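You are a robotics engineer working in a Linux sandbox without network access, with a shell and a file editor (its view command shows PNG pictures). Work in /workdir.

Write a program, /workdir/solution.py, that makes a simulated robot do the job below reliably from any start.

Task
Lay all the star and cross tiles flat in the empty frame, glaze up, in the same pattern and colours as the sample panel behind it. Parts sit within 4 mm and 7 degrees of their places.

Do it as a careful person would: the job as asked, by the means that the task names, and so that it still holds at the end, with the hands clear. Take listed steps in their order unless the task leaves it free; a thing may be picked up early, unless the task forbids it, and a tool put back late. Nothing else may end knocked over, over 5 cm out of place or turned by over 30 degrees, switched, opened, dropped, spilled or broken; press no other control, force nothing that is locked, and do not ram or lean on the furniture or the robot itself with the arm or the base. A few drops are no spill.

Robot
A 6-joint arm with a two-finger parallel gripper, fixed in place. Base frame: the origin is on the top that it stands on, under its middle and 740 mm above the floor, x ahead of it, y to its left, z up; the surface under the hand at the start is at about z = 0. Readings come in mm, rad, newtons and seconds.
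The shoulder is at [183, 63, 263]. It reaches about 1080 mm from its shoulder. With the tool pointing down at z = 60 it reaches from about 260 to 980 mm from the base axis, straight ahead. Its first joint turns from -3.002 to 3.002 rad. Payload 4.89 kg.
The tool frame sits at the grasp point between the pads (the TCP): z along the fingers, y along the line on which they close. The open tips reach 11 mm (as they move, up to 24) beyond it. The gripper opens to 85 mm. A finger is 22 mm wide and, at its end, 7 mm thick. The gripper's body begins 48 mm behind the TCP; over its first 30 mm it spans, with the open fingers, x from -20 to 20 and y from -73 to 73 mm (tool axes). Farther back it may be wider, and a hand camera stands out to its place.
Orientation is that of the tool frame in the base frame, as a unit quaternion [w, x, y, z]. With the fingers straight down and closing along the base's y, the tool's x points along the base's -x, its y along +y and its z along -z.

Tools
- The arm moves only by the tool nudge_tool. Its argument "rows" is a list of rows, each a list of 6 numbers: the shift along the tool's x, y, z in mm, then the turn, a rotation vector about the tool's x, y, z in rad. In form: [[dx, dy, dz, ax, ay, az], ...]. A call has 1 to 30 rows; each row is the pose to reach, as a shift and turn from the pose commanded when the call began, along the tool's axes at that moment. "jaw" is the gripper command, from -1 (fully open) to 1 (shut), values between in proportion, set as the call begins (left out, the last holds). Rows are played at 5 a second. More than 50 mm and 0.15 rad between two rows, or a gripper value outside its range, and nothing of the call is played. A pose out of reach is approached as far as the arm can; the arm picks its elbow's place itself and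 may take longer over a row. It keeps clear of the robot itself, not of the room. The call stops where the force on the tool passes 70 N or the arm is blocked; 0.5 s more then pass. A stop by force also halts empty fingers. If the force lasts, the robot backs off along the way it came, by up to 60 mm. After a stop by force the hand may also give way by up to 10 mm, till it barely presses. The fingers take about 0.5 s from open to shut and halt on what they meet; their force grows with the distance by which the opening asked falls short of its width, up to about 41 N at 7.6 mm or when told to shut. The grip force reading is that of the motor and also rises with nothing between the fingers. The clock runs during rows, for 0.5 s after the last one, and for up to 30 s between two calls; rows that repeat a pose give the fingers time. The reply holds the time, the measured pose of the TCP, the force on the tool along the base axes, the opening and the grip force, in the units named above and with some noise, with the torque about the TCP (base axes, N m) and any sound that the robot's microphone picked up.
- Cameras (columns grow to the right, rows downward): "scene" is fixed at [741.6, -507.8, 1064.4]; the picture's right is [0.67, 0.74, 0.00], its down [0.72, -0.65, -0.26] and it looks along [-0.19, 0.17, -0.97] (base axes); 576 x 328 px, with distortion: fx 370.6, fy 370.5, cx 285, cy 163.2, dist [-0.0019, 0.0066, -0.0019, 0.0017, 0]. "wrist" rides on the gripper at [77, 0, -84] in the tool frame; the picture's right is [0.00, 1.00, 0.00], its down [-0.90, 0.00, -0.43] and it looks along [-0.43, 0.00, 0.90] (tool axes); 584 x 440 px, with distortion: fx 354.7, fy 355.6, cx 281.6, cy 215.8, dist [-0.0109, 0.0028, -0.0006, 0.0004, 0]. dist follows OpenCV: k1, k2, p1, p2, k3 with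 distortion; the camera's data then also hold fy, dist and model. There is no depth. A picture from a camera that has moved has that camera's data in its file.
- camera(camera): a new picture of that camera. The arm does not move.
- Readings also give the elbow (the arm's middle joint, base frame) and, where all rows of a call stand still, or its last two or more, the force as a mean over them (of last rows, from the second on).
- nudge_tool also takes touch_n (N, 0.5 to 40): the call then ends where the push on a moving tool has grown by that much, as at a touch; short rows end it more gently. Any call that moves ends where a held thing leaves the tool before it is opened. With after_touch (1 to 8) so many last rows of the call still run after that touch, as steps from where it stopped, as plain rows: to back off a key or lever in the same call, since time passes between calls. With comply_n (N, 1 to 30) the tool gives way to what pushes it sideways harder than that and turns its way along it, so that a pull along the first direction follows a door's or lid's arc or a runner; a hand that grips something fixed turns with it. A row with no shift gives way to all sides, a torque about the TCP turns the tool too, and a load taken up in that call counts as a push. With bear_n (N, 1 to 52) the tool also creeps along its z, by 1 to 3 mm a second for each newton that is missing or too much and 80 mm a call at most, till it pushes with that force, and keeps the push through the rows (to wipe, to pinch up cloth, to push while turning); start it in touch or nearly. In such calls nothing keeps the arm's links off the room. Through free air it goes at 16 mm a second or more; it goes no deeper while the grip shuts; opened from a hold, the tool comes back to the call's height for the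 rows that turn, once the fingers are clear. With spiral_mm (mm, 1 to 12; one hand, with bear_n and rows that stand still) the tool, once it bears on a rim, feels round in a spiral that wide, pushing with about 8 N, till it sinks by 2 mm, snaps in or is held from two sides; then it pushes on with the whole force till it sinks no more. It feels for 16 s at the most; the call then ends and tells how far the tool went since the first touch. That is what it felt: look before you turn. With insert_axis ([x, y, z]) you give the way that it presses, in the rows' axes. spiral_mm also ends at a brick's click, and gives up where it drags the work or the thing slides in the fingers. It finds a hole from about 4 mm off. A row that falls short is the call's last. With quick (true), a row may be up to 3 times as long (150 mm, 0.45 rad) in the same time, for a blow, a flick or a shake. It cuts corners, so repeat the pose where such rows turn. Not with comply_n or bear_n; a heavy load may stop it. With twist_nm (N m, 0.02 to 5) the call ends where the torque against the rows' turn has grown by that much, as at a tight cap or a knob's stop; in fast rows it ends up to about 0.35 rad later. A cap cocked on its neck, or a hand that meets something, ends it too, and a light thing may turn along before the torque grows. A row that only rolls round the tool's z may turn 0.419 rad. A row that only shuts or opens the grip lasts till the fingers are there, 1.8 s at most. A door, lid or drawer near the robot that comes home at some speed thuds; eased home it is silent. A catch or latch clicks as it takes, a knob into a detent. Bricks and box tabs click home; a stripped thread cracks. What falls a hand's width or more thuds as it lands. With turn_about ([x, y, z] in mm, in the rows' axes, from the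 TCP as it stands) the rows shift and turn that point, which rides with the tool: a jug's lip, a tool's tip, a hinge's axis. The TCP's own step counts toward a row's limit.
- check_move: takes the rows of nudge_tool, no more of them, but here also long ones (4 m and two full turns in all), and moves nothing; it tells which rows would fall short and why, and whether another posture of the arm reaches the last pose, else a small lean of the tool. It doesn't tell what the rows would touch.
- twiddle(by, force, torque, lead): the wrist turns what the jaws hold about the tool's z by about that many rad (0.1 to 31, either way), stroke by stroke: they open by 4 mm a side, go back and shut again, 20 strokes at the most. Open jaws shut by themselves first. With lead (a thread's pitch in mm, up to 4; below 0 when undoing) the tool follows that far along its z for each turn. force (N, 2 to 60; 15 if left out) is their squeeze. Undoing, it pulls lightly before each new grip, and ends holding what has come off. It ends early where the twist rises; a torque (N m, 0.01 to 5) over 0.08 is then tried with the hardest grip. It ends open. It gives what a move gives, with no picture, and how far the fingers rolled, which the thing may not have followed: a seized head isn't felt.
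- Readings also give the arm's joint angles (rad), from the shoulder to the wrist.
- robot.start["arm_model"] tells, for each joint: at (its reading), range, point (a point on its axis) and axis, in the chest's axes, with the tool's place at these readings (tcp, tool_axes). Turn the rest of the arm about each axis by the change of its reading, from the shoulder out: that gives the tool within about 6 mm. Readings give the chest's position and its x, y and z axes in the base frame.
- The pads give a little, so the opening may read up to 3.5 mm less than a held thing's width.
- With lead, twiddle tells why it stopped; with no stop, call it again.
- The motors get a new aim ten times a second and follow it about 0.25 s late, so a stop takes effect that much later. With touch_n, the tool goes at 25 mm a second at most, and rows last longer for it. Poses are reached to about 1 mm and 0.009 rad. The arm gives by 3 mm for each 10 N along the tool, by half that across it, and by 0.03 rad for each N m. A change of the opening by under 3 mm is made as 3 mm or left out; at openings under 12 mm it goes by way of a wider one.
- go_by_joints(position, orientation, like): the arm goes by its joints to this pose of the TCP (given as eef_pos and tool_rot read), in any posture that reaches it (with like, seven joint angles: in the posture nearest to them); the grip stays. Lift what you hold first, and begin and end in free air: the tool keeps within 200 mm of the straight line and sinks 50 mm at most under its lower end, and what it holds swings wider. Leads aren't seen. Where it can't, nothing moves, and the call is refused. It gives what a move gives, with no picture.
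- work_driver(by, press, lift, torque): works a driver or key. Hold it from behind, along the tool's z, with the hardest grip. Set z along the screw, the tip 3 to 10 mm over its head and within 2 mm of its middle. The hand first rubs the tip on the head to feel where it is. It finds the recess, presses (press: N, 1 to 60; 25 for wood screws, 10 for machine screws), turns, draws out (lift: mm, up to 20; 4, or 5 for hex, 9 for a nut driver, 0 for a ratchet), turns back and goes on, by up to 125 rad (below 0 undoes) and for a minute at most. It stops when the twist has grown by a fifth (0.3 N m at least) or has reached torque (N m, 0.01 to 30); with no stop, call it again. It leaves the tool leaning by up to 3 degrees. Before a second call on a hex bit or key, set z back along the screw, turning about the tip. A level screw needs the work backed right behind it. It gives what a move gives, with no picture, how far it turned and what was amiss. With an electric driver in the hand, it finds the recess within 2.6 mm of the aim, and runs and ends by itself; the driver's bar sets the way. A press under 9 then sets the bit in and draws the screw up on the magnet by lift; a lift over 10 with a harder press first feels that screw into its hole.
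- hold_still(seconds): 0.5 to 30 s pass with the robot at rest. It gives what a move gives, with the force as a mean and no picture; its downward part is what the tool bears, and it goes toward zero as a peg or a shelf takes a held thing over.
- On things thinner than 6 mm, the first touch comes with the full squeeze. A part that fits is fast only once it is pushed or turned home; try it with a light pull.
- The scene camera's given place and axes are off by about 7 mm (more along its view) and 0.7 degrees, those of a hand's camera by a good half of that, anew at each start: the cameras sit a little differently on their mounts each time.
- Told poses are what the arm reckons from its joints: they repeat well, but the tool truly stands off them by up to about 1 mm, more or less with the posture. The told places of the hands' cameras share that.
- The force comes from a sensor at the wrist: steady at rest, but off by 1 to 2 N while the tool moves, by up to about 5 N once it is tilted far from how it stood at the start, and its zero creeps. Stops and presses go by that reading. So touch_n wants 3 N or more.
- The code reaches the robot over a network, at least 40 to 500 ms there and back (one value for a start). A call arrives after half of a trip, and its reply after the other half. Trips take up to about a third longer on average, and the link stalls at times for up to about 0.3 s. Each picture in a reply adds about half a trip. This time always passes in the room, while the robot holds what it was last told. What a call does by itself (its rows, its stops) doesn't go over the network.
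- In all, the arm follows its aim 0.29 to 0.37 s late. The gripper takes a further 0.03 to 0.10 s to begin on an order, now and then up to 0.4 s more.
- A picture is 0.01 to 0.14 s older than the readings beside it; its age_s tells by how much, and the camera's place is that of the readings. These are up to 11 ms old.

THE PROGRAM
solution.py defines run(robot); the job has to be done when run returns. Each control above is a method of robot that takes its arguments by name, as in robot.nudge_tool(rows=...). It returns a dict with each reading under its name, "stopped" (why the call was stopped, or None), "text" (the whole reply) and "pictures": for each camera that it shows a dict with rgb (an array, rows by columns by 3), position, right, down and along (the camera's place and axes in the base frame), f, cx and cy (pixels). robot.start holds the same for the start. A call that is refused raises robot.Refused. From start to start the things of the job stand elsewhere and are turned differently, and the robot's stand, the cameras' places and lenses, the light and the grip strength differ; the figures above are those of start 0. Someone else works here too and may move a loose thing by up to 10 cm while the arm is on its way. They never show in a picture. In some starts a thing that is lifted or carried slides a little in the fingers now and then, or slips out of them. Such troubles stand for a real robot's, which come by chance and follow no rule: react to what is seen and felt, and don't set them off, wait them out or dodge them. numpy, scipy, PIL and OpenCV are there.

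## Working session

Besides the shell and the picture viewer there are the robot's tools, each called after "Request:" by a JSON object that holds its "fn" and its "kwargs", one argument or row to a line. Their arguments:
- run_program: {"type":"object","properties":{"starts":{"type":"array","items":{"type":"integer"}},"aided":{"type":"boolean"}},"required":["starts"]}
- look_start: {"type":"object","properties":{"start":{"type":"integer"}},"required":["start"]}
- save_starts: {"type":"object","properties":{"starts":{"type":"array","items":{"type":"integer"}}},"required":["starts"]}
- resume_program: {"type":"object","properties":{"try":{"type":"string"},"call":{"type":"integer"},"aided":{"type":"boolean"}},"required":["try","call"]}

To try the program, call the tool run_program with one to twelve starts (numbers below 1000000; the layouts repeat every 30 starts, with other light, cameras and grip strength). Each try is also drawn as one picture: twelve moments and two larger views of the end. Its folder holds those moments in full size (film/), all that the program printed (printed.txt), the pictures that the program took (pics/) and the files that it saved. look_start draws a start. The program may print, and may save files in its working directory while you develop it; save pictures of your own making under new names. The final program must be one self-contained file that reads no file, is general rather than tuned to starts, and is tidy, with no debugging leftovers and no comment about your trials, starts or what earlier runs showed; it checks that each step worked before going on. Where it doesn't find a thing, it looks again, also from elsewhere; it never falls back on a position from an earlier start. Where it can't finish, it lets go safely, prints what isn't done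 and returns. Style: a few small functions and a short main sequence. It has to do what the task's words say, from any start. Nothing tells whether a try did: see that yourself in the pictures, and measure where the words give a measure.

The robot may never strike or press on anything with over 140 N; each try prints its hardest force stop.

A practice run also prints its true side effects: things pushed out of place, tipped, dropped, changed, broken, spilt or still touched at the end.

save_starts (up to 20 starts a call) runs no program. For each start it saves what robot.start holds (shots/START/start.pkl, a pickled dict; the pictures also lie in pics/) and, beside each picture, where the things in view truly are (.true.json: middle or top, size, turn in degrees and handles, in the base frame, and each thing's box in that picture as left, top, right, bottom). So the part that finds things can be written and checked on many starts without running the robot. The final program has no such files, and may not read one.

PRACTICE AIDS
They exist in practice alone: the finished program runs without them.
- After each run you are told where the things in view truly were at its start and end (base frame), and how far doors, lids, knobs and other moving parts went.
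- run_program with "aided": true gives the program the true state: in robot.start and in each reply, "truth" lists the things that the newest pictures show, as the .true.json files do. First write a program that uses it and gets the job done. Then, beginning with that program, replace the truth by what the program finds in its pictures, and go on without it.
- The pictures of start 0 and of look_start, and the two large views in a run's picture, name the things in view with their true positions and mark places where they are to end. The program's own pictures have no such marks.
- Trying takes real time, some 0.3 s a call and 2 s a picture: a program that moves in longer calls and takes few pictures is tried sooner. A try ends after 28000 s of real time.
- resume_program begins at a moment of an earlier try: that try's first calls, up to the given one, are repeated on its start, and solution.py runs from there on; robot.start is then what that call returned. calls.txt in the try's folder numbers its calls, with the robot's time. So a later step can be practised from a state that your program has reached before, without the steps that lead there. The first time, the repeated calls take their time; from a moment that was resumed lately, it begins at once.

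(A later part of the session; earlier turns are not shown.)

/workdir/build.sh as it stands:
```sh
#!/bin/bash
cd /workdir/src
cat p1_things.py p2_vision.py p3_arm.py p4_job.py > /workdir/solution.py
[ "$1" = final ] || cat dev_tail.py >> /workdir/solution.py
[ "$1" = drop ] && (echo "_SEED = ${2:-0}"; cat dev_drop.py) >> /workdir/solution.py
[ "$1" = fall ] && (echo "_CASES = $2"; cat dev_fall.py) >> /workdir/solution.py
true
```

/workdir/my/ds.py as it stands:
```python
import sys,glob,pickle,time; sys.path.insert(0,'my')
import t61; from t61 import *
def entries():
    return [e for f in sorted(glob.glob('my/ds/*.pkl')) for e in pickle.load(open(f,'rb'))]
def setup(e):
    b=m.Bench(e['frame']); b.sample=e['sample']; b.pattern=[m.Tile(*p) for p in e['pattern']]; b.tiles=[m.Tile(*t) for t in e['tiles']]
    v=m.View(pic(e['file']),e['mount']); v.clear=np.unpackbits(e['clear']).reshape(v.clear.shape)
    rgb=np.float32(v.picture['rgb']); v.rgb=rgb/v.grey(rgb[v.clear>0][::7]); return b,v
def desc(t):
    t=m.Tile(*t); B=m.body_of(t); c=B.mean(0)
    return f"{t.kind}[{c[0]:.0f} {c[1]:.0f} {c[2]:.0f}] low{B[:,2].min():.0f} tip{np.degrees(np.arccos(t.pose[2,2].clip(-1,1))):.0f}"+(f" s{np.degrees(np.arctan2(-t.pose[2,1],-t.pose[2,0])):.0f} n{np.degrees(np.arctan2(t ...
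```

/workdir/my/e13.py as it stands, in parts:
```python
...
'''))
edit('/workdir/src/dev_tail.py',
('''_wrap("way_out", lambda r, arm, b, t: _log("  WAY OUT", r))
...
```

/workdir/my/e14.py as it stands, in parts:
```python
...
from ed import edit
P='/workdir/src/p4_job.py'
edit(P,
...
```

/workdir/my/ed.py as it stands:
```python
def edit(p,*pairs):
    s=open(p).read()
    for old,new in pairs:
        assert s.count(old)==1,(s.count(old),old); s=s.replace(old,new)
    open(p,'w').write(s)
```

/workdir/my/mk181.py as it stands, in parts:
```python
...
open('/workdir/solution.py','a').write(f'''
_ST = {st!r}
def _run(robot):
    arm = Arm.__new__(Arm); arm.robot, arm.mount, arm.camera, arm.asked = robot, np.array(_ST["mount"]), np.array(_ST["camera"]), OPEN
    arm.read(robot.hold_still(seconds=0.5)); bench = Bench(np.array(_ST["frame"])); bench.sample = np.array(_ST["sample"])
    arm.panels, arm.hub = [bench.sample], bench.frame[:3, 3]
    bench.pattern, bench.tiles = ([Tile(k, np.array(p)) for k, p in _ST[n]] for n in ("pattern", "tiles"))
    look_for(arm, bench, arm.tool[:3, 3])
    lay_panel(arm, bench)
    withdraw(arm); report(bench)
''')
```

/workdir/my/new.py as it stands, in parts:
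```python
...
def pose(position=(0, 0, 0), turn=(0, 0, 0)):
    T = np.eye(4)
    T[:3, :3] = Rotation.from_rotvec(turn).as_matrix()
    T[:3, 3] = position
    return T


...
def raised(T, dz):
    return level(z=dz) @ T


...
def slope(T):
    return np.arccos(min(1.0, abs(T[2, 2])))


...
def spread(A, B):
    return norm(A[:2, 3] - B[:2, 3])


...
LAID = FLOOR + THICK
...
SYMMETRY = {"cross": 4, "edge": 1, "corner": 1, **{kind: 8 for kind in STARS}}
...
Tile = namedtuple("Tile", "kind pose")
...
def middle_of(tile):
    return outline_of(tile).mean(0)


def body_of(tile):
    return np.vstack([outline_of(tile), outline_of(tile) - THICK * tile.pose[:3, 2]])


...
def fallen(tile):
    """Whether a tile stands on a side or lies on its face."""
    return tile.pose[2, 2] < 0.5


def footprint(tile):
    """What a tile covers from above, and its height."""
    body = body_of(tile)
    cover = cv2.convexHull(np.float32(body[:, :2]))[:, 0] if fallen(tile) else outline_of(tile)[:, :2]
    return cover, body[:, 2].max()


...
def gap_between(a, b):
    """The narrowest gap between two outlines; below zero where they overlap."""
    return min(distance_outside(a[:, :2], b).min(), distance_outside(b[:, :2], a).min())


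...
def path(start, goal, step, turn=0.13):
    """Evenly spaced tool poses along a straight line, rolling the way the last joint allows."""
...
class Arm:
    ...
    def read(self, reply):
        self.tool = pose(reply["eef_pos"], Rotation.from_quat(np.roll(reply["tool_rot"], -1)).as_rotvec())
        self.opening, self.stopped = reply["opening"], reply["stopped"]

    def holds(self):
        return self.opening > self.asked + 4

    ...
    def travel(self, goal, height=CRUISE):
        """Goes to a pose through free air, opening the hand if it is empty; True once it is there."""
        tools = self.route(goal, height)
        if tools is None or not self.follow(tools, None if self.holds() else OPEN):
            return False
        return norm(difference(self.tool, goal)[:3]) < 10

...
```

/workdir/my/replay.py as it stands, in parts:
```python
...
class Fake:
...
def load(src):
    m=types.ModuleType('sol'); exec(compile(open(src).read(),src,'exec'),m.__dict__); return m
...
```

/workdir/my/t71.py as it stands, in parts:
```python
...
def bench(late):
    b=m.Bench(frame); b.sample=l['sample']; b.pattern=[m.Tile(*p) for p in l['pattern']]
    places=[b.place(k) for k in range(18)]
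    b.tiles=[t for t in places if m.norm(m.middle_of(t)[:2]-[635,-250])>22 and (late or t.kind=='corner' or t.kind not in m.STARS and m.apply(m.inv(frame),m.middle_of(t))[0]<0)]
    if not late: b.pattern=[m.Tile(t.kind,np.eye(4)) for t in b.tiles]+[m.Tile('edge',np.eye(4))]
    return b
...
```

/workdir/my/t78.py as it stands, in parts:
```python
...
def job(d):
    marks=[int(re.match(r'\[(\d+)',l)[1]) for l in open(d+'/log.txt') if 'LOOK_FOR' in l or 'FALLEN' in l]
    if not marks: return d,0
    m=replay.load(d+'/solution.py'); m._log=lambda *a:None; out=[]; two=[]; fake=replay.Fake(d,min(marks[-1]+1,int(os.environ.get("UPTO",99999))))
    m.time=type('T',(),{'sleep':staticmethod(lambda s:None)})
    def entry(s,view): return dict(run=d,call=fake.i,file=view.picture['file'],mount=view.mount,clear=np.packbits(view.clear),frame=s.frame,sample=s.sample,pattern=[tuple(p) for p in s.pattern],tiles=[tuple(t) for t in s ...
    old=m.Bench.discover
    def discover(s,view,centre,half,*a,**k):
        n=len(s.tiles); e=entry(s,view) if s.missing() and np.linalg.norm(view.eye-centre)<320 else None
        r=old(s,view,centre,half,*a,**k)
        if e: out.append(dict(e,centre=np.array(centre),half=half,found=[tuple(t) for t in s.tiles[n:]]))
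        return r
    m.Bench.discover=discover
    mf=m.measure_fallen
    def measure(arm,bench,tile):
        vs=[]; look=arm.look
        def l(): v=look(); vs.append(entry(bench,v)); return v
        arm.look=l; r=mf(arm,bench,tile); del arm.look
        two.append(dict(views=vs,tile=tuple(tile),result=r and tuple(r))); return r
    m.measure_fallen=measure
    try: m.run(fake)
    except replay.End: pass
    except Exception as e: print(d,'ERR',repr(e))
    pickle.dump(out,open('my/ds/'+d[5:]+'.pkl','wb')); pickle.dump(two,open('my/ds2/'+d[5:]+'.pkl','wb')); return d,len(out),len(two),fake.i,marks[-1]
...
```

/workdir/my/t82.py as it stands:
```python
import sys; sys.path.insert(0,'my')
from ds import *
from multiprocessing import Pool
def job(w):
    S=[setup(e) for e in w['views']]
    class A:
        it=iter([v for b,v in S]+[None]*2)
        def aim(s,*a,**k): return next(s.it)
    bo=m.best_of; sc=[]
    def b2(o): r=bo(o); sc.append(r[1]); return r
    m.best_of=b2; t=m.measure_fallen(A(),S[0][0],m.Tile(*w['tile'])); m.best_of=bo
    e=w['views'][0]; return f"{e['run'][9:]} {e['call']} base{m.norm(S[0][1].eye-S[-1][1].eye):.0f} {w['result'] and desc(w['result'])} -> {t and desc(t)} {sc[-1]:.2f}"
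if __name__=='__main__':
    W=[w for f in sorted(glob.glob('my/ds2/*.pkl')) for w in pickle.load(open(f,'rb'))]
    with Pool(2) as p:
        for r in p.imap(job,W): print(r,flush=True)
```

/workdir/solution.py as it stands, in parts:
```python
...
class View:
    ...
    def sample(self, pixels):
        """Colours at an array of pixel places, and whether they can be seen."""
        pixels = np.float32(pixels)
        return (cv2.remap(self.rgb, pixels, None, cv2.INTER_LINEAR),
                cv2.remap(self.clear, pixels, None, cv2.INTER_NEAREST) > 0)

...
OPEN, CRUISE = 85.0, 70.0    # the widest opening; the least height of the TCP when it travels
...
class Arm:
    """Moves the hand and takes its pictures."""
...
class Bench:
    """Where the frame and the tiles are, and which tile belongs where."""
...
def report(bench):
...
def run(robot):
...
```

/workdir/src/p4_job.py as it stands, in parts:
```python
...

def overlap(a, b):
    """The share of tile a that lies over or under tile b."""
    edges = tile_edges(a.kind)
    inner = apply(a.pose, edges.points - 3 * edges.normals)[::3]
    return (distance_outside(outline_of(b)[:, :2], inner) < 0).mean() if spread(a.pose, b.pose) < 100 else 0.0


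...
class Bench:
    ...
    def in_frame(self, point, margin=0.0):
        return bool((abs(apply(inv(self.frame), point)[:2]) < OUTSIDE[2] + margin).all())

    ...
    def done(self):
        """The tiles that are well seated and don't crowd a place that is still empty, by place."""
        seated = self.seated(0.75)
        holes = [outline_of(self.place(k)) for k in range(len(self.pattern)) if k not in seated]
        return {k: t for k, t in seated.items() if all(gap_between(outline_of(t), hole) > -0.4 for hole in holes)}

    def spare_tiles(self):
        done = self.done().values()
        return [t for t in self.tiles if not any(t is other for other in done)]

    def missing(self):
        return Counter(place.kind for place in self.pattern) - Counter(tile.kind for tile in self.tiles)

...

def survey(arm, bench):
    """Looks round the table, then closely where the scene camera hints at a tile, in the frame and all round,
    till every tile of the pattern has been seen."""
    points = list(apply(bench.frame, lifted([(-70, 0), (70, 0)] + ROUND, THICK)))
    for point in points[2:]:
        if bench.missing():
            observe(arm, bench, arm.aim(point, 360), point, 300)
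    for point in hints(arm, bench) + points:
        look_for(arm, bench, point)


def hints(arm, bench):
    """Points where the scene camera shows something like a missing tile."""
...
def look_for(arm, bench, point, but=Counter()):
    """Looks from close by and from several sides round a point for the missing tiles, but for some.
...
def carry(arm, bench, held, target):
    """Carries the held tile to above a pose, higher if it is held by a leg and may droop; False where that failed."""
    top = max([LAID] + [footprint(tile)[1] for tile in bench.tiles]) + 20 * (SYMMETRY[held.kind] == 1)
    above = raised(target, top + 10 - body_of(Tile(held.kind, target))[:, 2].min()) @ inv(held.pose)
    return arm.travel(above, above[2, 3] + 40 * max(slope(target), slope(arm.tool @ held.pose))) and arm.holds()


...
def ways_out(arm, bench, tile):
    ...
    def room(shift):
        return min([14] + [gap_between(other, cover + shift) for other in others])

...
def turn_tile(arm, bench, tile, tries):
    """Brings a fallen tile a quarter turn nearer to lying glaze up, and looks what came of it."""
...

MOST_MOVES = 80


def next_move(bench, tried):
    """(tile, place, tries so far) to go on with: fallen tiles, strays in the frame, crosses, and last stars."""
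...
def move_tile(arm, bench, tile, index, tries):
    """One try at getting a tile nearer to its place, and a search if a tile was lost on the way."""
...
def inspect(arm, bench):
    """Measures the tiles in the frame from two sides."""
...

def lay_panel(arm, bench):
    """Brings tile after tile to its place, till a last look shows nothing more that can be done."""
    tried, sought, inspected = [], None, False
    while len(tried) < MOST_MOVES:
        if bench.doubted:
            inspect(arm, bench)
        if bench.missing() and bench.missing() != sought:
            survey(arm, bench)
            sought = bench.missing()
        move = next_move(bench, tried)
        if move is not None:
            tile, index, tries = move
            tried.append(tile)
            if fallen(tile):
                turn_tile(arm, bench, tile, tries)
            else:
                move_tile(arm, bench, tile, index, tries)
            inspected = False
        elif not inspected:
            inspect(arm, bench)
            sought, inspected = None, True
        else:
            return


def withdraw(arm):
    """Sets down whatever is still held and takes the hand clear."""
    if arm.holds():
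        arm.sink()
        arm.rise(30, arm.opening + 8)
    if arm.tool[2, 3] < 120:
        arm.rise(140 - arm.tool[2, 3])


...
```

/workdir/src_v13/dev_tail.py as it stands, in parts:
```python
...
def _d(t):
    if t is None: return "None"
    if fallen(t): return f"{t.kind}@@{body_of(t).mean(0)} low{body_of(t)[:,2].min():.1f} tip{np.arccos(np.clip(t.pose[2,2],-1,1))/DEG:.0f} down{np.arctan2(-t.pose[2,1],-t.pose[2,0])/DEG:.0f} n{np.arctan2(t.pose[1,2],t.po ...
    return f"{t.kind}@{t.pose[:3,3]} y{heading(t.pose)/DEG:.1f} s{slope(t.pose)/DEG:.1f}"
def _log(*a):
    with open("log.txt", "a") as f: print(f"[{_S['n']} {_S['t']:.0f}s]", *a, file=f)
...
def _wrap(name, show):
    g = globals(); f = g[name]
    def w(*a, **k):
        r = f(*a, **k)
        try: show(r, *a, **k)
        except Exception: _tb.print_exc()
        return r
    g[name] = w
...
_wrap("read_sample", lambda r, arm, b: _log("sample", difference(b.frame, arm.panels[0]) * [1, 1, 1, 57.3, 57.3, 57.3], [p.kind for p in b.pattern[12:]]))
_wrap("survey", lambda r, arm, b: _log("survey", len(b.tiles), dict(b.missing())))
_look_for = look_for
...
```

View /workdir/my/sheet.png

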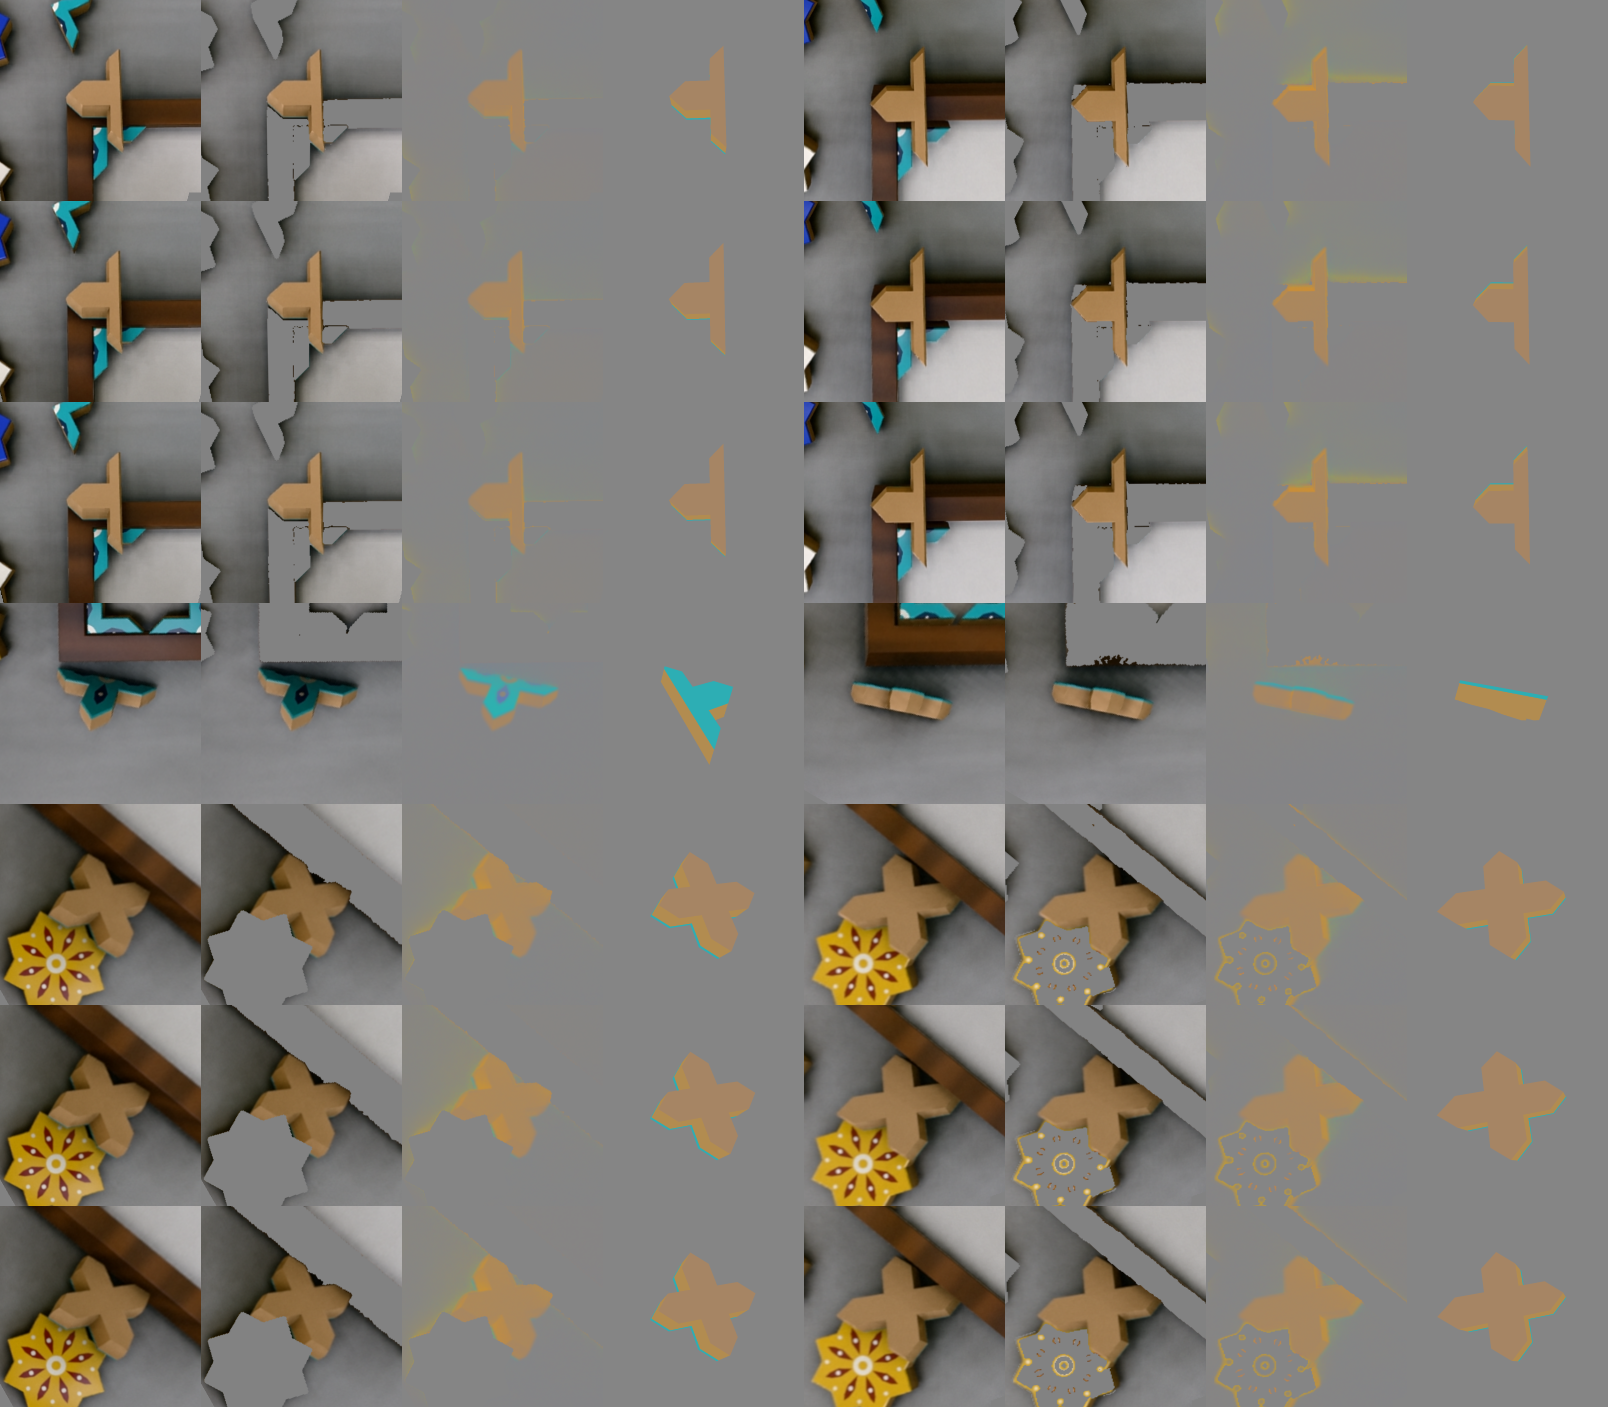

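```bash
cd /workdir && cat > my/e15.py <<'EOF'
import sys; sys.path.insert(0,'/workdir/my')
from ed import edit
P='/workdir/src/p4_job.py'
s=open(P).read()
a=s.index("def lay_panel(arm, bench):"); b=s.index("def withdraw(arm):")
s=s[:a]+'''def lay_panel(arm, bench):
    """Brings tile after tile to its place, till a last look shows nothing more that can be done."""
    tried, counts, sought, inspected = [], [], None, False
    while len(tried) < MOST_MOVES:
        if bench.doubted:
            inspect(arm, bench)
        counts.append(len(bench.done()))
        if (len(counts) - np.argmax(counts)) % PATIENCE == 0 or (inspected and not next_move(bench, tried)):
            take_stock(arm, bench)
        elif bench.missing() != sought:
            survey(arm, bench)
        sought, move = bench.missing(), next_move(bench, tried)
        if move is not None:
            tile, index, tries = move
            tried.append(tile)
            if fallen(tile):
                turn_tile(arm, bench, tile, tries)
            else:
                move_tile(arm, bench, tile, index, tries)
        elif inspected:
            return
        inspected = move is None
        bench.doubted |= inspected


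'''+s[b:]
open(P,'w').write(s)
edit(P,
('''MOST_MOVES = 80
''','''MOST_MOVES = 80
PATIENCE = 9    # after so many moves without a gain, the record of the tiles is made anew
'''),
('''def survey(arm, bench):
    """Looks round the table, then closely where the scene camera hints at a tile, in the frame and all round,
    till every tile of the pattern has been seen."""
''','''def survey(arm, bench, spots=()):
    """Looks round the table, then closely at some spots, where the scene camera hints at a tile, in the frame
    and all round, till every tile of the pattern has been seen."""
'''),
('''    for point in hints(arm, bench) + points:
        look_for(arm, bench, point)
''','''    for point in [*spots, *hints(arm, bench), *points]:
        look_for(arm, bench, point)


def take_stock(arm, bench):
    """Forgets the tiles that aren't in their places, as one may have been mistaken, and finds them anew."""
    spots = [middle_of(tile) for tile in bench.spare_tiles() if askew(tile) or bench.in_frame(middle_of(tile))]
    bench.tiles = list(bench.done().values())
    survey(arm, bench, spots)
'''),
('''def overlap(a, b):''','''def askew(tile):
    """Whether a tile is fallen or leans on something."""
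    return tile.pose[2, 2] < np.cos(0.15)


def overlap(a, b):'''),
('''        return min([14] + [gap_between(other, cover + shift) for other in others])''',
 '''        return min([22] + [gap_between(other, cover + shift) for other in others])'''),
('''    """Carries the held tile to above a pose, higher if it is held by a leg and may droop; False where that failed."""
    top = max([LAID] + [footprint(tile)[1] for tile in bench.tiles]) + 20 * (SYMMETRY[held.kind] == 1)
    above = raised(target, top + 10 - body_of(Tile(held.kind, target))[:, 2].min()) @ inv(held.pose)
    return arm.travel(above, above[2, 3] + 40 * max(slope(target), slope(arm.tool @ held.pose))) and arm.holds()
''','''    """Carries the held tile to above a pose; False where that failed.

    It goes higher if it is held by a leg and may droop, if it is slanted, and if another tile may lean on it.
    """
    top = max([LAID] + [footprint(tile)[1] for tile in bench.tiles]) + 20 * (SYMMETRY[held.kind] == 1)
    above = raised(target, top + 10 - body_of(Tile(held.kind, target))[:, 2].min()) @ inv(held.pose)
    leant_on = any(askew(tile) and spread(tile.pose, arm.tool) < 90 for tile in bench.tiles)
    extra = 40 * max(slope(target), slope(arm.tool @ held.pose), leant_on)
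    return arm.travel(above, above[2, 3] + extra) and arm.holds()
'''))
edit('/workdir/src/dev_tail.py',
('''_wrap("survey", lambda r, arm, b: _log("survey", len(b.tiles), dict(b.missing())))''',
'''_survey = survey
def survey(arm, b, spots=()):
    was = dict(b.missing()); _survey(arm, b, spots)
    if was: _log("survey", len(spots), was, "->", len(b.tiles), dict(b.missing()))
_wrap("take_stock", lambda r, arm, b: b.spare_tiles() and _log("STOCK", [_d(t) for t in b.spare_tiles()]))'''))
EOF
python3 my/e15.py; ./build.sh final; python3 my/lint.py; cp my/solution_final_v11.py solution.py; cat src/p1_things.py src/p2_vision.py src/p3_arm.py src/p4_job.py > my/new.py; cat my/t83.py; (python3 my/t82.py my/new.py > my/t82.out 2>&1; python3 my/t83.py my/new.py > my/t83.out 2>&1) &
sleep 1
```

```text
long matches 28
long stand_up 30
1805 lines
import sys; sys.path.insert(0,'my')
from ds import *
from multiprocessing import Pool
def job(e):
    b,v=setup(e); n=len(b.tiles); b.discover(v,e['centre'],e['half']); new=b.tiles[n:]; old=[m.Tile(*t) for t in e['found']]
    same=len(new)==len(old) and all(any(a.kind==o.kind and m.same_spot(a,o) and m.fallen(a)==m.fallen(o) for o in old) for a in new)
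    return None if same else f"{e['run'][5:]} {e['call']} old {[desc(t) for t in old]} new {[desc(t) for t in new]}"
if __name__=='__main__':
    with Pool(2) as p:
        for r in p.imap(job,entries()):
            if r: print(r,flush=True)
```

```bash
cd /workdir && for i in $(seq 56); do pgrep -f "my/t8[23].py" >/dev/null || break; sleep 10; done; awk '{print $1,$2,$NF}' my/t82.out | tr '\n' ';'; echo; grep -c . my/t82.out; grep -- "-> None" my/t82.out; cat my/t83.out | cut -c1-220
```

```text
start1 40 0.90;start1 54 0.95;start1 82 0.88;start1 140 0.91;start1 154 0.94;start1 325 0.94;start1 338 0.95;start13 164 0.85;start2 51 0.92;start2 65 0.95;start2 79 0.93;start2 172 0.91;start2 185 0.95;start2 199 0.94;start2 263 0.83;start2 276 0.91;start2 387 0.95;start2 401 0.92;start20 71 0.91;start20 146 0.95;start20 160 0.93;start20 253 0.86;start20 266 0.90;start20 278 0.92;start20 291 0.91;start20 303 0.89;start20 315 0.89;start20 394 0.92;start20 408 0.94;start20 564 0.91;start20 578 0.90;start20 590 0.92;start20 603 0.90;start20 615 0.88;start20 627 0.88;start20 639 0.88;start20 651 0.90;start0 38 0.92;start0 51 0.94;start0 64 0.94;start15 51 0.83;start15 65 0.87;start15 93 0.81;start15 106 0.93;start15 163 0.82;start15 175 0.43;start15 181 0.82;start15 193 0.82;start15 205 0.81;start15 211 0.81;start15 217 0.81;start15 238 0.94;start15 250 0.93;start15 264 0.93;start15 277 0.93;start15 560 0.82;
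56
start15 175 base140 None -> None 0.43
021_start30 239 old ['yellow[391 -330 12] low5 tip180'] new ['yellow[392 -330 26] low-0 tip34 s159 n-179']
021_start30 406 old ['yellow[459 -354 12] low5 tip180'] new ['yellow[457 -353 24] low1 tip28 s-112 n-90']
021_start34 268 old ['yellow[402 -357 12] low5 tip180'] new ['yellow[402 -359 35] low19 tip13']
021_start34 417 old ['yellow[456 -394 12] low5 tip180'] new ['yellow[454 -393 23] low1 tip27 s-110 n-88']
021_start40 334 old ['yellow[359 111 12] low5 tip180'] new ['yellow[365 113 22] low-1 tip26 s165 n-179']
021_start40 499 old ['yellow[437 97 12] low5 tip180'] new ['yellow[435 98 25] low-0 tip33 s-113 n-90']
021_start44 297 old ['yellow[384 122 12] low5 tip180'] new ['yellow[385 122 25] low0 tip31 s164 n-179']
021_start44 436 old ['yellow[456 94 12] low5 tip180'] new ['yellow[455 94 21] low-1 tip25']
022_start33 259 old ['yellow[376 120 12] low5 tip180'] new ['yellow[380 121 25] low-0 tip32 s158 n-174']
022_start33 383 old ['yellow[454 105 12] low5 tip180'] new ['yellow[452 106 24] low-0 tip27 s-89 n-87']
022_start37 255 old ['yellow[374 -338 12] low5 tip180'] new ['yellow[374 -340 24] low0 tip30 s157 n-177']
022_start37 439 old ['yellow[446 -368 12] low5 tip180'] new ['yellow[446 -368 24] low-0 tip29 s-107 n-88']
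022_start38 33 old [] new ['corner[554 241 16] low1 tip74 s-92 n-152']
022_start38 35 old ['corner[557 242 12] low1 tip9'] new ['corner[560 244 18] low2 tip71 s-92 n-152']
022_start40 302 old ['yellow[371 105 12] low5 tip180'] new ['yellow[374 105 25] low-1 tip34 s-157 n-132']
022_start40 468 old ['yellow[440 97 12] low5 tip180'] new ['yellow[437 97 25] low-0 tip32 s-113 n-90']
022_start44 369 old ['yellow[400 135 12] low5 tip180'] new ['yellow[401 135 33] low17 tip14']
022_start44 424 old ['yellow[454 105 12] low5 tip180'] new ['yellow[452 106 25] low-0 tip33 s-113 n-89']
022_start44 440 old ['yellow[466 105 12] low5 tip180'] new ['yellow[465 105 24] low-1 tip31 s-117 n-89']
022_start45 99 old [] new ['corner[235 676 36] low9 tip90 s132 n93']
022_start45 118 old [] new ['corner[232 675 21] low6 tip76 s179 n99']
022_start45 120 old [] new ['corner[230 672 21] low4 tip77 s-173 n101']
022_start45 122 old [] new ['corner[230 672 22] low6 tip76 s-175 n101']
022_start45 124 old ['corner[230 680 10] low-0 tip20'] new ['corner[232 676 18] low2 tip78 s178 n98']
022_start45 126 old [] new ['corner[232 674 16] low0 tip74 s179 n98']
022_start45 128 old [] new ['corner[229 674 34] low7 tip81 s-38 n107']
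022_start45 143 old [] new ['corner[233 676 17] low1 tip76 s178 n96']
022_start45 160 old [] new ['corner[223 678 26] low3 tip85 s-64 n80']
022_start45 162 old [] new ['corner[231 681 14] low6 tip93 s40 n115']
022_start45 195 old [] new ['corner[243 679 23] low5 tip83 s-160 n104']
022_start45 210 old [] new ['corner[233 688 29] low9 tip88 s163 n98']
022_start45 212 old [] new ['corner[230 688 18] low3 tip91 s178 n102']
027_start45 3 old [] new ['corner[231 676 21] low7 tip90 s180 n97']
027_start45 3 old ['edge[358 752 28] low11 tip15'] new ['edge[201 742 7] low-0 tip0', 'corner[236 629 23] low16 tip0', 'corner[365 636 23] low16 tip0']
027_start45 7 old ['corner[233 681 13] low-3 tip47 s-170 n101'] new ['corner[232 679 19] low4 tip93 s178 n98']
027_start45 7 old ['corner[377 747 35] low21 tip31 s69 n-114'] new ['corner[236 629 23] low16 tip0']
030_start73 3 old [] new ['edge[305 893 7] low0 tip0']
043_start13 104 old [] new ['corner[215 751 27] low0 tip89 s113 n16']
043_start13 108 old [] new ['corner[215 750 19] low5 tip91 s-88 n13']
043_start13 110 old [] new ['corner[218 749 19] low5 tip90 s-90 n17']
043_start13 112 old [] new ['corner[214 751 20] low6 tip90 s-88 n15']
043_start13 156 old [] new ['corner[219 734 31] low5 tip91 s109 n19']
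043_start13 168 old [] new ['corner[217 747 25] low2 tip90 s-0 n15']
043_start13 170 old [] new ['corner[214 750 19] low5 tip90 s-89 n15']
043_start13 172 old [] new ['corner[217 751 18] low3 tip92 s-90 n15']
043_start13 174 old [] new ['corner[217 751 20] low5 tip92 s-89 n16']
043_start13 176 old [] new ['corner[215 755 19] low5 tip90 s179 n14']
043_start20 388 old ['edge[226 -711 20] low4 tip90 s-88 n-111'] new ['edge[341 -785 24] low1 tip49 s31 n-111']
(140, ['[ 713.7 -256.7   32.9] low0 top54 tip79 side-58 n-119'])
(146, ['[ 710.9 -252.6   22.8] low6 top59 tip90 side47 n-105'])
(148, ['[ 714.5 -257.4   31.6] low-0 top53 tip79 side-61 n-121'])
(150, ['[ 716.8 -260.5   25.2] low0 top65 tip79 side32 n-130'])
(152, ['[ 713.2 -258.    34.3] low1 top55 tip80 side-58 n-119'])
(154, ['[ 712.2 -256.5   38.4] low18 top77 tip82 side40 n-126'])
(156, ['[ 720.  -252.8   52.1] low17 top71 tip79 side-52 n-120'])
(158, ['[ 720.6 -253.5   51.3] low16 top71 tip78 side-52 n-121'])
(438, ['[ 713.4 -258.    36.2] low4 top57 tip80 side-61 n-121'])
(440, ['[ 714.5 -257.4   31.8] low0 top53 tip79 side-61 n-121'])
(442, ['[ 713.8 -257.4   33.4] low1 top54 tip79 side-59 n-120'])
(444, ['[ 711.9 -249.7   53.5] low13 top84 tip86 side-159 n-119'])
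(446, ['[ 705.6 -250.6   26.3] low9 top63 tip85 side133 n-128'])
(448, ['[ 713.9 -257.2   33.1] low1 top54 tip79 side-60 n-120'])
(456, [])
(458, ['[ 716.6 -254.5   37.1] low3 top57 tip67 side-53 n-110'])
(460, ['[ 715.6 -254.4   39.8] low6 top60 tip68 side-56 n-112'])
(462, ['[ 720.8 -258.    41.3] low16 top81 tip73 side33 n-129'])
(464, ['[ 711.9 -252.1   65.7] low27 top104 tip79 side-180 n-117'])
(466, ['[ 717.4 -254.5   40.7] low8 top61 tip68 side-57 n-113'])
((152, 154), ('[ 714.4 -257.6   31.7] low-0 top53 tip78 side-61 n-121', False, [[0.5, -0.86, 0.1, 706.57], [0.
((156, 158), ('[ 711.4 -255.6   23.5] low3 top57 tip84 side57 n-114', False, [[0.4, -0.92, 0.04, 731.18], [0.9
((446, 448), ('[ 714.5 -257.3   31.6] low0 top53 tip78 side-62 n-120', False, [[0.49, -0.86, 0.11, 706.54], [0
((458, 460), ('[ 717.3 -254.7   33. ] low-0 top53 tip66 side-56 n-111', False, [[0.33, -0.93, 0.15, 703.78], [
((464, 466), ('[ 717.1 -254.6   33.1] low0 top53 tip65 side-56 n-112', False, [[0.34, -0.93, 0.16, 703.63], [0
```

```bash
cd /workdir && cp my/t83.out my/t83_old.out; pgrep -af "my/t8[23].py" | head -2; for i in $(seq 57); do pgrep -f "python.* my/t82.py" >/dev/null || break; sleep 10; done; tail -16 my/t82.out | cut -c1-160
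```

```text
start14 112 base145 None -> edge[420 314 29] low15 tip167 0.87
start14 118 base145 None -> edge[420 314 30] low22 tip175 0.88
start14 124 base146 None -> edge[420 314 31] low23 tip177 0.88
start14 130 base146 edge[420 314 30] low23 tip179 -> edge[420 314 31] low23 tip177 0.84
start14 145 base141 edge[202 376 7] low0 tip180 -> edge[202 376 7] low0 tip180 0.93
start14 158 base137 edge[204 375 14] low0 tip90 s-90 n151 -> edge[204 375 14] low0 tip90 s-90 n151 0.94
start14 260 base143 edge[721 323 14] low0 tip90 s-90 n62 -> edge[721 323 14] low0 tip90 s-90 n62 0.93
start14 336 base195 None -> None 0.59
start6 99 base114 corner[192 462 31] low16 tip74 s-90 n34 -> corner[192 462 31] low16 tip74 s-90 n34 0.87
start6 112 base193 corner[310 388 14] low0 tip90 s-90 n22 -> corner[310 388 14] low0 tip90 s-90 n22 0.93
start6 142 base186 corner[78 425 14] low0 tip90 s180 n9 -> corner[78 425 14] low0 tip90 s180 n9 0.90
start6 157 base194 corner[253 317 14] low-0 tip90 s180 n-10 -> corner[253 317 14] low-0 tip90 s180 n-10 0.91
start6 202 base194 cross[91 424 7] low0 tip180 -> cross[91 424 7] low0 tip180 0.72
start6 219 base188 None -> cross[113 409 16] low-1 tip158 0.78
start6 225 base187 None -> cross[113 409 16] low0 tip161 0.77
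start6 231 base188 None -> cross[113 409 16] low0 tip162 0.77
```

```bash
cd /workdir && cat > my/mkstate.py <<'EOF'
"""mkstate.py RUN CALL...: saves the resume harness for each call as my/res_RUN_CALL.txt (BODY is to be replaced)"""
import sys,numpy as np
sys.path.insert(0,'/workdir/my'); import replay
d=sys.argv[1]; want=sorted(map(int,sys.argv[2:]))
m=replay.load(d+'/solution.py'); m._log=lambda *a:None; m.time=type('T',(),{'sleep':staticmethod(lambda s:None)})
class F(replay.Fake):
    def __getattr__(s,name):
        g=replay.Fake.__getattr__(s,name)
        def f(**k):
            if s.i in want:
                fr=sys._getframe()
                while fr.f_code.co_name!='lay_panel': fr=fr.f_back
                arm,b=fr.f_locals['arm'],fr.f_locals['bench']; T=lambda ts:[(t.kind,t.pose.tolist()) for t in ts]
                st=dict(mount=arm.mount.tolist(),camera=arm.camera.tolist(),frame=b.frame.tolist(),sample=b.sample.tolist(),pattern=T(b.pattern),tiles=T(b.tiles))
                open(f'my/res_{d[5:]}_{s.i}.txt','w').write(f'''
_ST = {st!r}
def _run(robot):
    arm = Arm.__new__(Arm); arm.robot, arm.mount, arm.camera, arm.asked = robot, np.array(_ST["mount"]), np.array(_ST["camera"]), OPEN
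    arm.read(robot.hold_still(seconds=0.5)); bench = Bench(np.array(_ST["frame"])); bench.sample = np.array(_ST["sample"])
    arm.panels, arm.hub = [bench.sample], bench.frame[:3, 3]
    bench.pattern, bench.tiles = ([Tile(k, np.array(p)) for k, p in _ST[n]] for n in ("pattern", "tiles"))
    BODY
    withdraw(arm); report(bench)
'''); print('saved',s.i,len(b.tiles),flush=True)
            return g(**k)
        return f
try: m.run(F(d,want[-1]))
except replay.End as e: print('end',e.args)
EOF
(python3 my/mkstate.py runs/049_start24 105; python3 my/mkstate.py runs/049_start6 217 625 ) > my/mkstate.out 2>&1 &
for i in $(seq 57); do pgrep -f "python.* my/(t83|mkstate).py" >/dev/null || break; sleep 10; done; cat my/mkstate.out; wc -l my/t83.out
```

```text
saved 105 17
end (105,)
saved 217 17
saved 625 18
end (625,)
48 my/t83.out
```

```bash
cd /workdir && for i in $(seq 57); do pgrep -f "python.* my/(t83|mkstate).py" >/dev/null || break; sleep 10; done; cat my/mkstate.out; pgrep -f "python.* my/t83.py"; diff <(grep " old " my/t83_old.out) my/t83.out | cut -c1-200
```

```text
saved 105 17
end (105,)
saved 217 17
saved 625 18
end (625,)
48a49,50
> 049_start14 102 old [] new ['edge[427 316 17] low10 tip179']
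> 049_start6 215 old [] new ['cross[114 408 18] low9 tip177']
```

```bash
cd /workdir && ./build.sh && sed 's/BODY/look_for(arm, bench, arm.tool[:3, 3]); _odd_only(arm, bench)/' my/res_049_start24_105.txt >> solution.py && python3 -c "import ast;ast.parse(open('solution.py').read())"
```

```text
(no output)
```

Request:
{"fn": "resume_program", "kwargs": {
  "try": "049_start24",
  "call": 105
}}

```text
start 24: the program ran to its end; ended at 442 s after 41 calls; force stops 0; side effects: none; picture: runs/050_start24/film.png
truly, at the start (base frame, mm): tile frame middle [527.0, 171.0, 13.0], turned 2.0 degrees; corner tile middle [410.0, 374.0, 7.0], turned -13.0 degrees; corner tile middle [474.0, 410.0, 7.0], turned -2.0 degrees; corner tile middle [519.0, 320.0, 7.0], turned 115.0 degrees; corner tile middle [599.0, 365.0, 7.0], turned 121.0 degrees; edge tile middle [733.0, 246.0, 7.0], turned -7.0 degrees; edge tile middle [759.0, 337.0, 7.0], turned 8.0 degrees; edge tile middle [746.0, 422.0, 7.0], turned -3.0 degrees; edge tile middle [857.0, 269.0, 7.0], turned 3.0 degrees; edge tile middle [906.0, 331.0, 7.0], turned -10.0 degrees; edge tile middle [843.0, 405.0, 7.0], turned -11.0 degrees; white star tile middle [197.0, 255.0, 7.0], turned 6.0 degrees; yellow star tile middle [323.0, 117.0, 7.0], turned -9.0 degrees; blue star tile middle [324.0, 400.0, 7.0], turned 1.0 degrees; blue star tile middle [216.0, 94.0, 7.0], turned -2.0 degrees; yellow star tile middle [205.0, 376.0, 7.0], turned 33.0 degrees
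truly, at the end (base frame, mm): tile frame middle [527.0, 171.0, 13.0], turned 2.0 degrees; corner tile middle [410.0, 374.0, 7.0], turned -13.0 degrees; corner tile middle [474.0, 410.0, 7.0], turned -2.0 degrees; corner tile middle [428.0, 107.0, 23.0], turned 1.0 degrees; corner tile middle [647.0, -23.0, 7.0], turned -176.0 degrees; edge tile middle [735.0, 244.0, 7.0], turned -1.0 degrees; edge tile middle [759.0, 337.0, 7.0], turned 8.0 degrees; edge tile middle [746.0, 422.0, 7.0], turned -3.0 degrees; edge tile middle [857.0, 269.0, 7.0], turned 3.0 degrees; edge tile middle [906.0, 331.0, 7.0], turned -10.0 degrees; edge tile middle [843.0, 405.0, 7.0], turned -11.0 degrees; white star tile middle [197.0, 255.0, 7.0], turned 6.0 degrees; yellow star tile middle [323.0, 117.0, 7.0], turned -9.0 degrees; blue star tile middle [324.0, 400.0, 7.0], turned 1.0 degrees; blue star tile middle [216.0, 94.0, 7.0], turned -2.0 degrees; yellow star tile middle [205.0, 376.0, 7.0], turned 33.0 degrees
Not done: these tiles aren't in their places: corner, corner, corner, edge, edge, edge, edge, edge, edge, cross, cross, white, yellow, blue, blue, yellow, white
```

```bash
cd /workdir && cut -c1-150 runs/050_start24/log.txt; ./build.sh && sed 's/BODY/look_for(arm, bench, arm.tool[:3, 3]); _odd_only(arm, bench)/' my/res_049_start6_217.txt >> solution.py
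```

```text
[3 298s] LOOK_FOR [646.7 276.7 169.8] {'corner': 1} -> {} ['edge@[761.9 317.2  14. ] y7.5 s0.0', 'edge@[734.2 223.6  14. ] y-1.3 s0.0', 'corner@@[682.
[7 309s] FALLEN corner@@[682.8 265.5  14.5] low6.5 tip174 down53 n-3 -> corner@@[684.1 265.6   7. ] low0.0 tip180 down-0 n49
[7 309s]   grasp FAILED [721.3 326.1 104.6]
[7 309s]   WAYS OUT 12 [array([8.5, 8.5, 0. ])]
[11 338s] STOP stopped in row 9: the force on the tool changed by as much as was asked; the commanded pose now lies on the ro [684.6, 252.5, 38.2] [-0
[14 344s]   SLID corner@[705. 267.  14.] y139.0 s0.0
[16 346s] LOOK_FOR [693.  260.9  85.7] {'corner': 1} -> {} ['cross@[741.4 135.1  14. ] y24.9 s0.0', 'edge@[761.9 317.2  14. ] y7.5 s0.0', 'edge@[734.2
[20 356s] FALLEN corner@@[692.  273.   12.1] low5.0 tip180 down162 n-113 -> corner@@[692.1 273.7   7. ] low0.0 tip180 down-0 n50
[25 388s]   grasp cost 27.7 w 9.7 got 9.7 tilt 26 direct False [682.5 293.7  29. ]
[28 400s]   set aside corner@@[650.1   4.2  15. ] low1.1 tip90 down-90 n91
[33 408s] FALLEN corner@@[650.1   4.2  15. ] low1.1 tip90 down-90 n91 -> corner@@[650.3   4.3  13.8] low0.0 tip90 down-90 n92
[33 408s]   CAN TOPPLE True
[39 440s]   TOPPLE True 0 [660.   -9.5 106.5]
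[41 441s] LOOK_FOR [660.   -9.5 106.5] {'corner': 1} -> {} ['corner@[664.4  -2.7  14. ] y-176.1 s0.0']
[41 441s] ODD LEFT [] {}
[41 441s] real 154 cpu 68
```

Request:
{"fn": "resume_program", "kwargs": {
  "try": "049_start6",
  "call": 217
}}

```text
start 6: the program ran to its end; ended at 597 s after 22 calls; force stops 0; side effects: none; picture: runs/051_start6/film.png
truly, at the start (base frame, mm): tile frame middle [215.0, 541.0, 13.0], turned 51.0 degrees; corner tile middle [-3.0, 616.0, 7.0], turned 41.0 degrees; corner tile middle [69.0, 611.0, 7.0], turned 40.0 degrees; corner tile middle [54.0, 694.0, 7.0], turned 69.0 degrees; corner tile middle [110.0, 775.0, 7.0], turned 39.0 degrees; edge tile middle [339.0, 708.0, 7.0], turned 24.0 degrees; edge tile middle [258.0, 794.0, 7.0], turned 37.0 degrees; edge tile middle [189.0, 838.0, 7.0], turned 31.0 degrees; edge tile middle [413.0, 782.0, 7.0], turned -124.0 degrees; edge tile middle [377.0, 860.0, 7.0], turned 68.0 degrees; edge tile middle [191.0, 955.0, 7.0], turned 28.0 degrees; white star tile middle [-84.0, 352.0, 7.0], turned 49.0 degrees; yellow star tile middle [82.0, 367.0, 7.0], turned -118.0 degrees; blue star tile middle [-104.0, 561.0, 7.0], turned 34.0 degrees; blue star tile middle [127.0, 259.0, 7.0], turned 55.0 degrees; yellow star tile middle [-154.0, 451.0, 7.0], turned 61.0 degrees
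truly, at the end (base frame, mm): tile frame middle [215.0, 541.0, 13.0], turned 51.0 degrees; corner tile middle [-3.0, 616.0, 7.0], turned 41.0 degrees; corner tile middle [106.0, 502.0, 23.0], turned -40.0 degrees; corner tile middle [233.0, 657.0, 23.0], turned -129.0 degrees; corner tile middle [110.0, 775.0, 7.0], turned 39.0 degrees; edge tile middle [287.0, 535.0, 23.0], turned 51.0 degrees; edge tile middle [258.0, 794.0, 7.0], turned 37.0 degrees; edge tile middle [189.0, 838.0, 7.0], turned 31.0 degrees; edge tile middle [413.0, 782.0, 7.0], turned -124.0 degrees; edge tile middle [377.0, 860.0, 7.0], turned 68.0 degrees; edge tile middle [191.0, 955.0, 7.0], turned 28.0 degrees; white star tile middle [-84.0, 352.0, 7.0], turned 49.0 degrees; yellow star tile middle [82.0, 367.0, 7.0], turned -118.0 degrees; blue star tile middle [-104.0, 561.0, 7.0], turned 34.0 degrees; blue star tile middle [127.0, 259.0, 7.0], turned 55.0 degrees; yellow star tile middle [-154.0, 451.0, 7.0], turned 61.0 degrees
Not done: these tiles aren't in their places: corner, corner, edge, edge, edge, edge, edge, cross, cross, white, yellow, blue, blue, yellow, white
```

```bash
cd /workdir && cut -c1-150 runs/051_start6/log.txt; ./build.sh && sed 's/BODY/lay_panel(arm, bench)/' my/res_049_start6_625.txt >> solution.py
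```

```text
[3 528s] LOOK_FOR [153.6 369.1 143. ] {'cross': 1} -> {} ['yellow@[ 83.5 367.4  14. ] y16.7 s0.0', 'blue@[127.9 259.   14. ] y10.2 s0.0', 'cross@@[114
[7 538s] FALLEN cross@@[114.6 408.2  20.8] low11.4 tip176 down-148 n158 -> cross@@[113.  408.6  16.2] low0.4 tip161 down136 n-123
[12 573s]   grasp cost 17.9 w 52.3 got 54.5 tilt 7 direct False [111.6 406.6  37.2]
[15 584s]   set aside cross@@[233.  294.2  27.8] low0.4 tip90 down135 n-160
[20 592s] FALLEN cross@@[233.  294.2  27.8] low0.4 tip90 down135 n-160 -> None
[22 596s] LOOK_FOR [226.5 291.8  27.8] {'cross': 1} -> {} ['blue@[127.9 259.   14. ] y10.2 s0.0', 'cross@[260.7 304.6  14. ] y65.5 s0.0']
[22 596s] ODD LEFT [] {}
[22 596s] real 84 cpu 36
```

Request:
{"fn": "resume_program", "kwargs": {
  "try": "049_start6",
  "call": 625
}}

```text
start 6: the program ran to its end; ended at 2481 s after 572 calls; force stops 1, the hardest at 76 N; side effects: none; picture: runs/052_start6/film.png
truly, at the start (base frame, mm): tile frame middle [215.0, 541.0, 13.0], turned 51.0 degrees; corner tile middle [-3.0, 616.0, 7.0], turned 41.0 degrees; corner tile middle [69.0, 611.0, 7.0], turned 40.0 degrees; corner tile middle [54.0, 694.0, 7.0], turned 69.0 degrees; corner tile middle [110.0, 775.0, 7.0], turned 39.0 degrees; edge tile middle [339.0, 708.0, 7.0], turned 24.0 degrees; edge tile middle [258.0, 794.0, 7.0], turned 37.0 degrees; edge tile middle [189.0, 838.0, 7.0], turned 31.0 degrees; edge tile middle [413.0, 782.0, 7.0], turned -124.0 degrees; edge tile middle [377.0, 860.0, 7.0], turned 68.0 degrees; edge tile middle [191.0, 955.0, 7.0], turned 28.0 degrees; white star tile middle [-84.0, 352.0, 7.0], turned 49.0 degrees; yellow star tile middle [82.0, 367.0, 7.0], turned -118.0 degrees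; blue star tile middle [-104.0, 561.0, 7.0], turned 34.0 degrees; blue star tile middle [127.0, 259.0, 7.0], turned 55.0 degrees; yellow star tile middle [-154.0, 451.0, 7.0], turned 61.0 degrees
truly, at the end (base frame, mm): tile frame middle [216.0, 543.0, 13.0], turned 49.0 degrees; corner tile middle [328.0, 577.0, 23.0], turned 139.0 degrees; corner tile middle [105.0, 506.0, 23.0], turned -42.0 degrees; corner tile middle [236.0, 658.0, 23.0], turned -131.0 degrees; corner tile middle [195.0, 426.0, 23.0], turned 49.0 degrees; edge tile middle [288.0, 532.0, 23.0], turned 49.0 degrees; edge tile middle [149.0, 466.0, 23.0], turned -41.0 degrees; edge tile middle [236.0, 473.0, 23.0], turned 49.0 degrees; edge tile middle [144.0, 552.0, 23.0], turned -131.0 degrees; edge tile middle [197.0, 612.0, 23.0], turned -131.0 degrees; edge tile middle [281.0, 618.0, 23.0], turned 140.0 degrees; white star tile middle [193.0, 456.0, 23.0], turned 5.0 degrees; yellow star tile middle [185.0, 567.0, 23.0], turned -131.0 degrees; blue star tile middle [134.0, 508.0, 23.0], turned 4.0 degrees; blue star tile middle [299.0, 576.0, 23.0], turned 49.0 degrees; yellow star tile middle [246.0, 515.0, 23.0], turned 4.0 degrees
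All tiles lie in the frame as in the sample.
```

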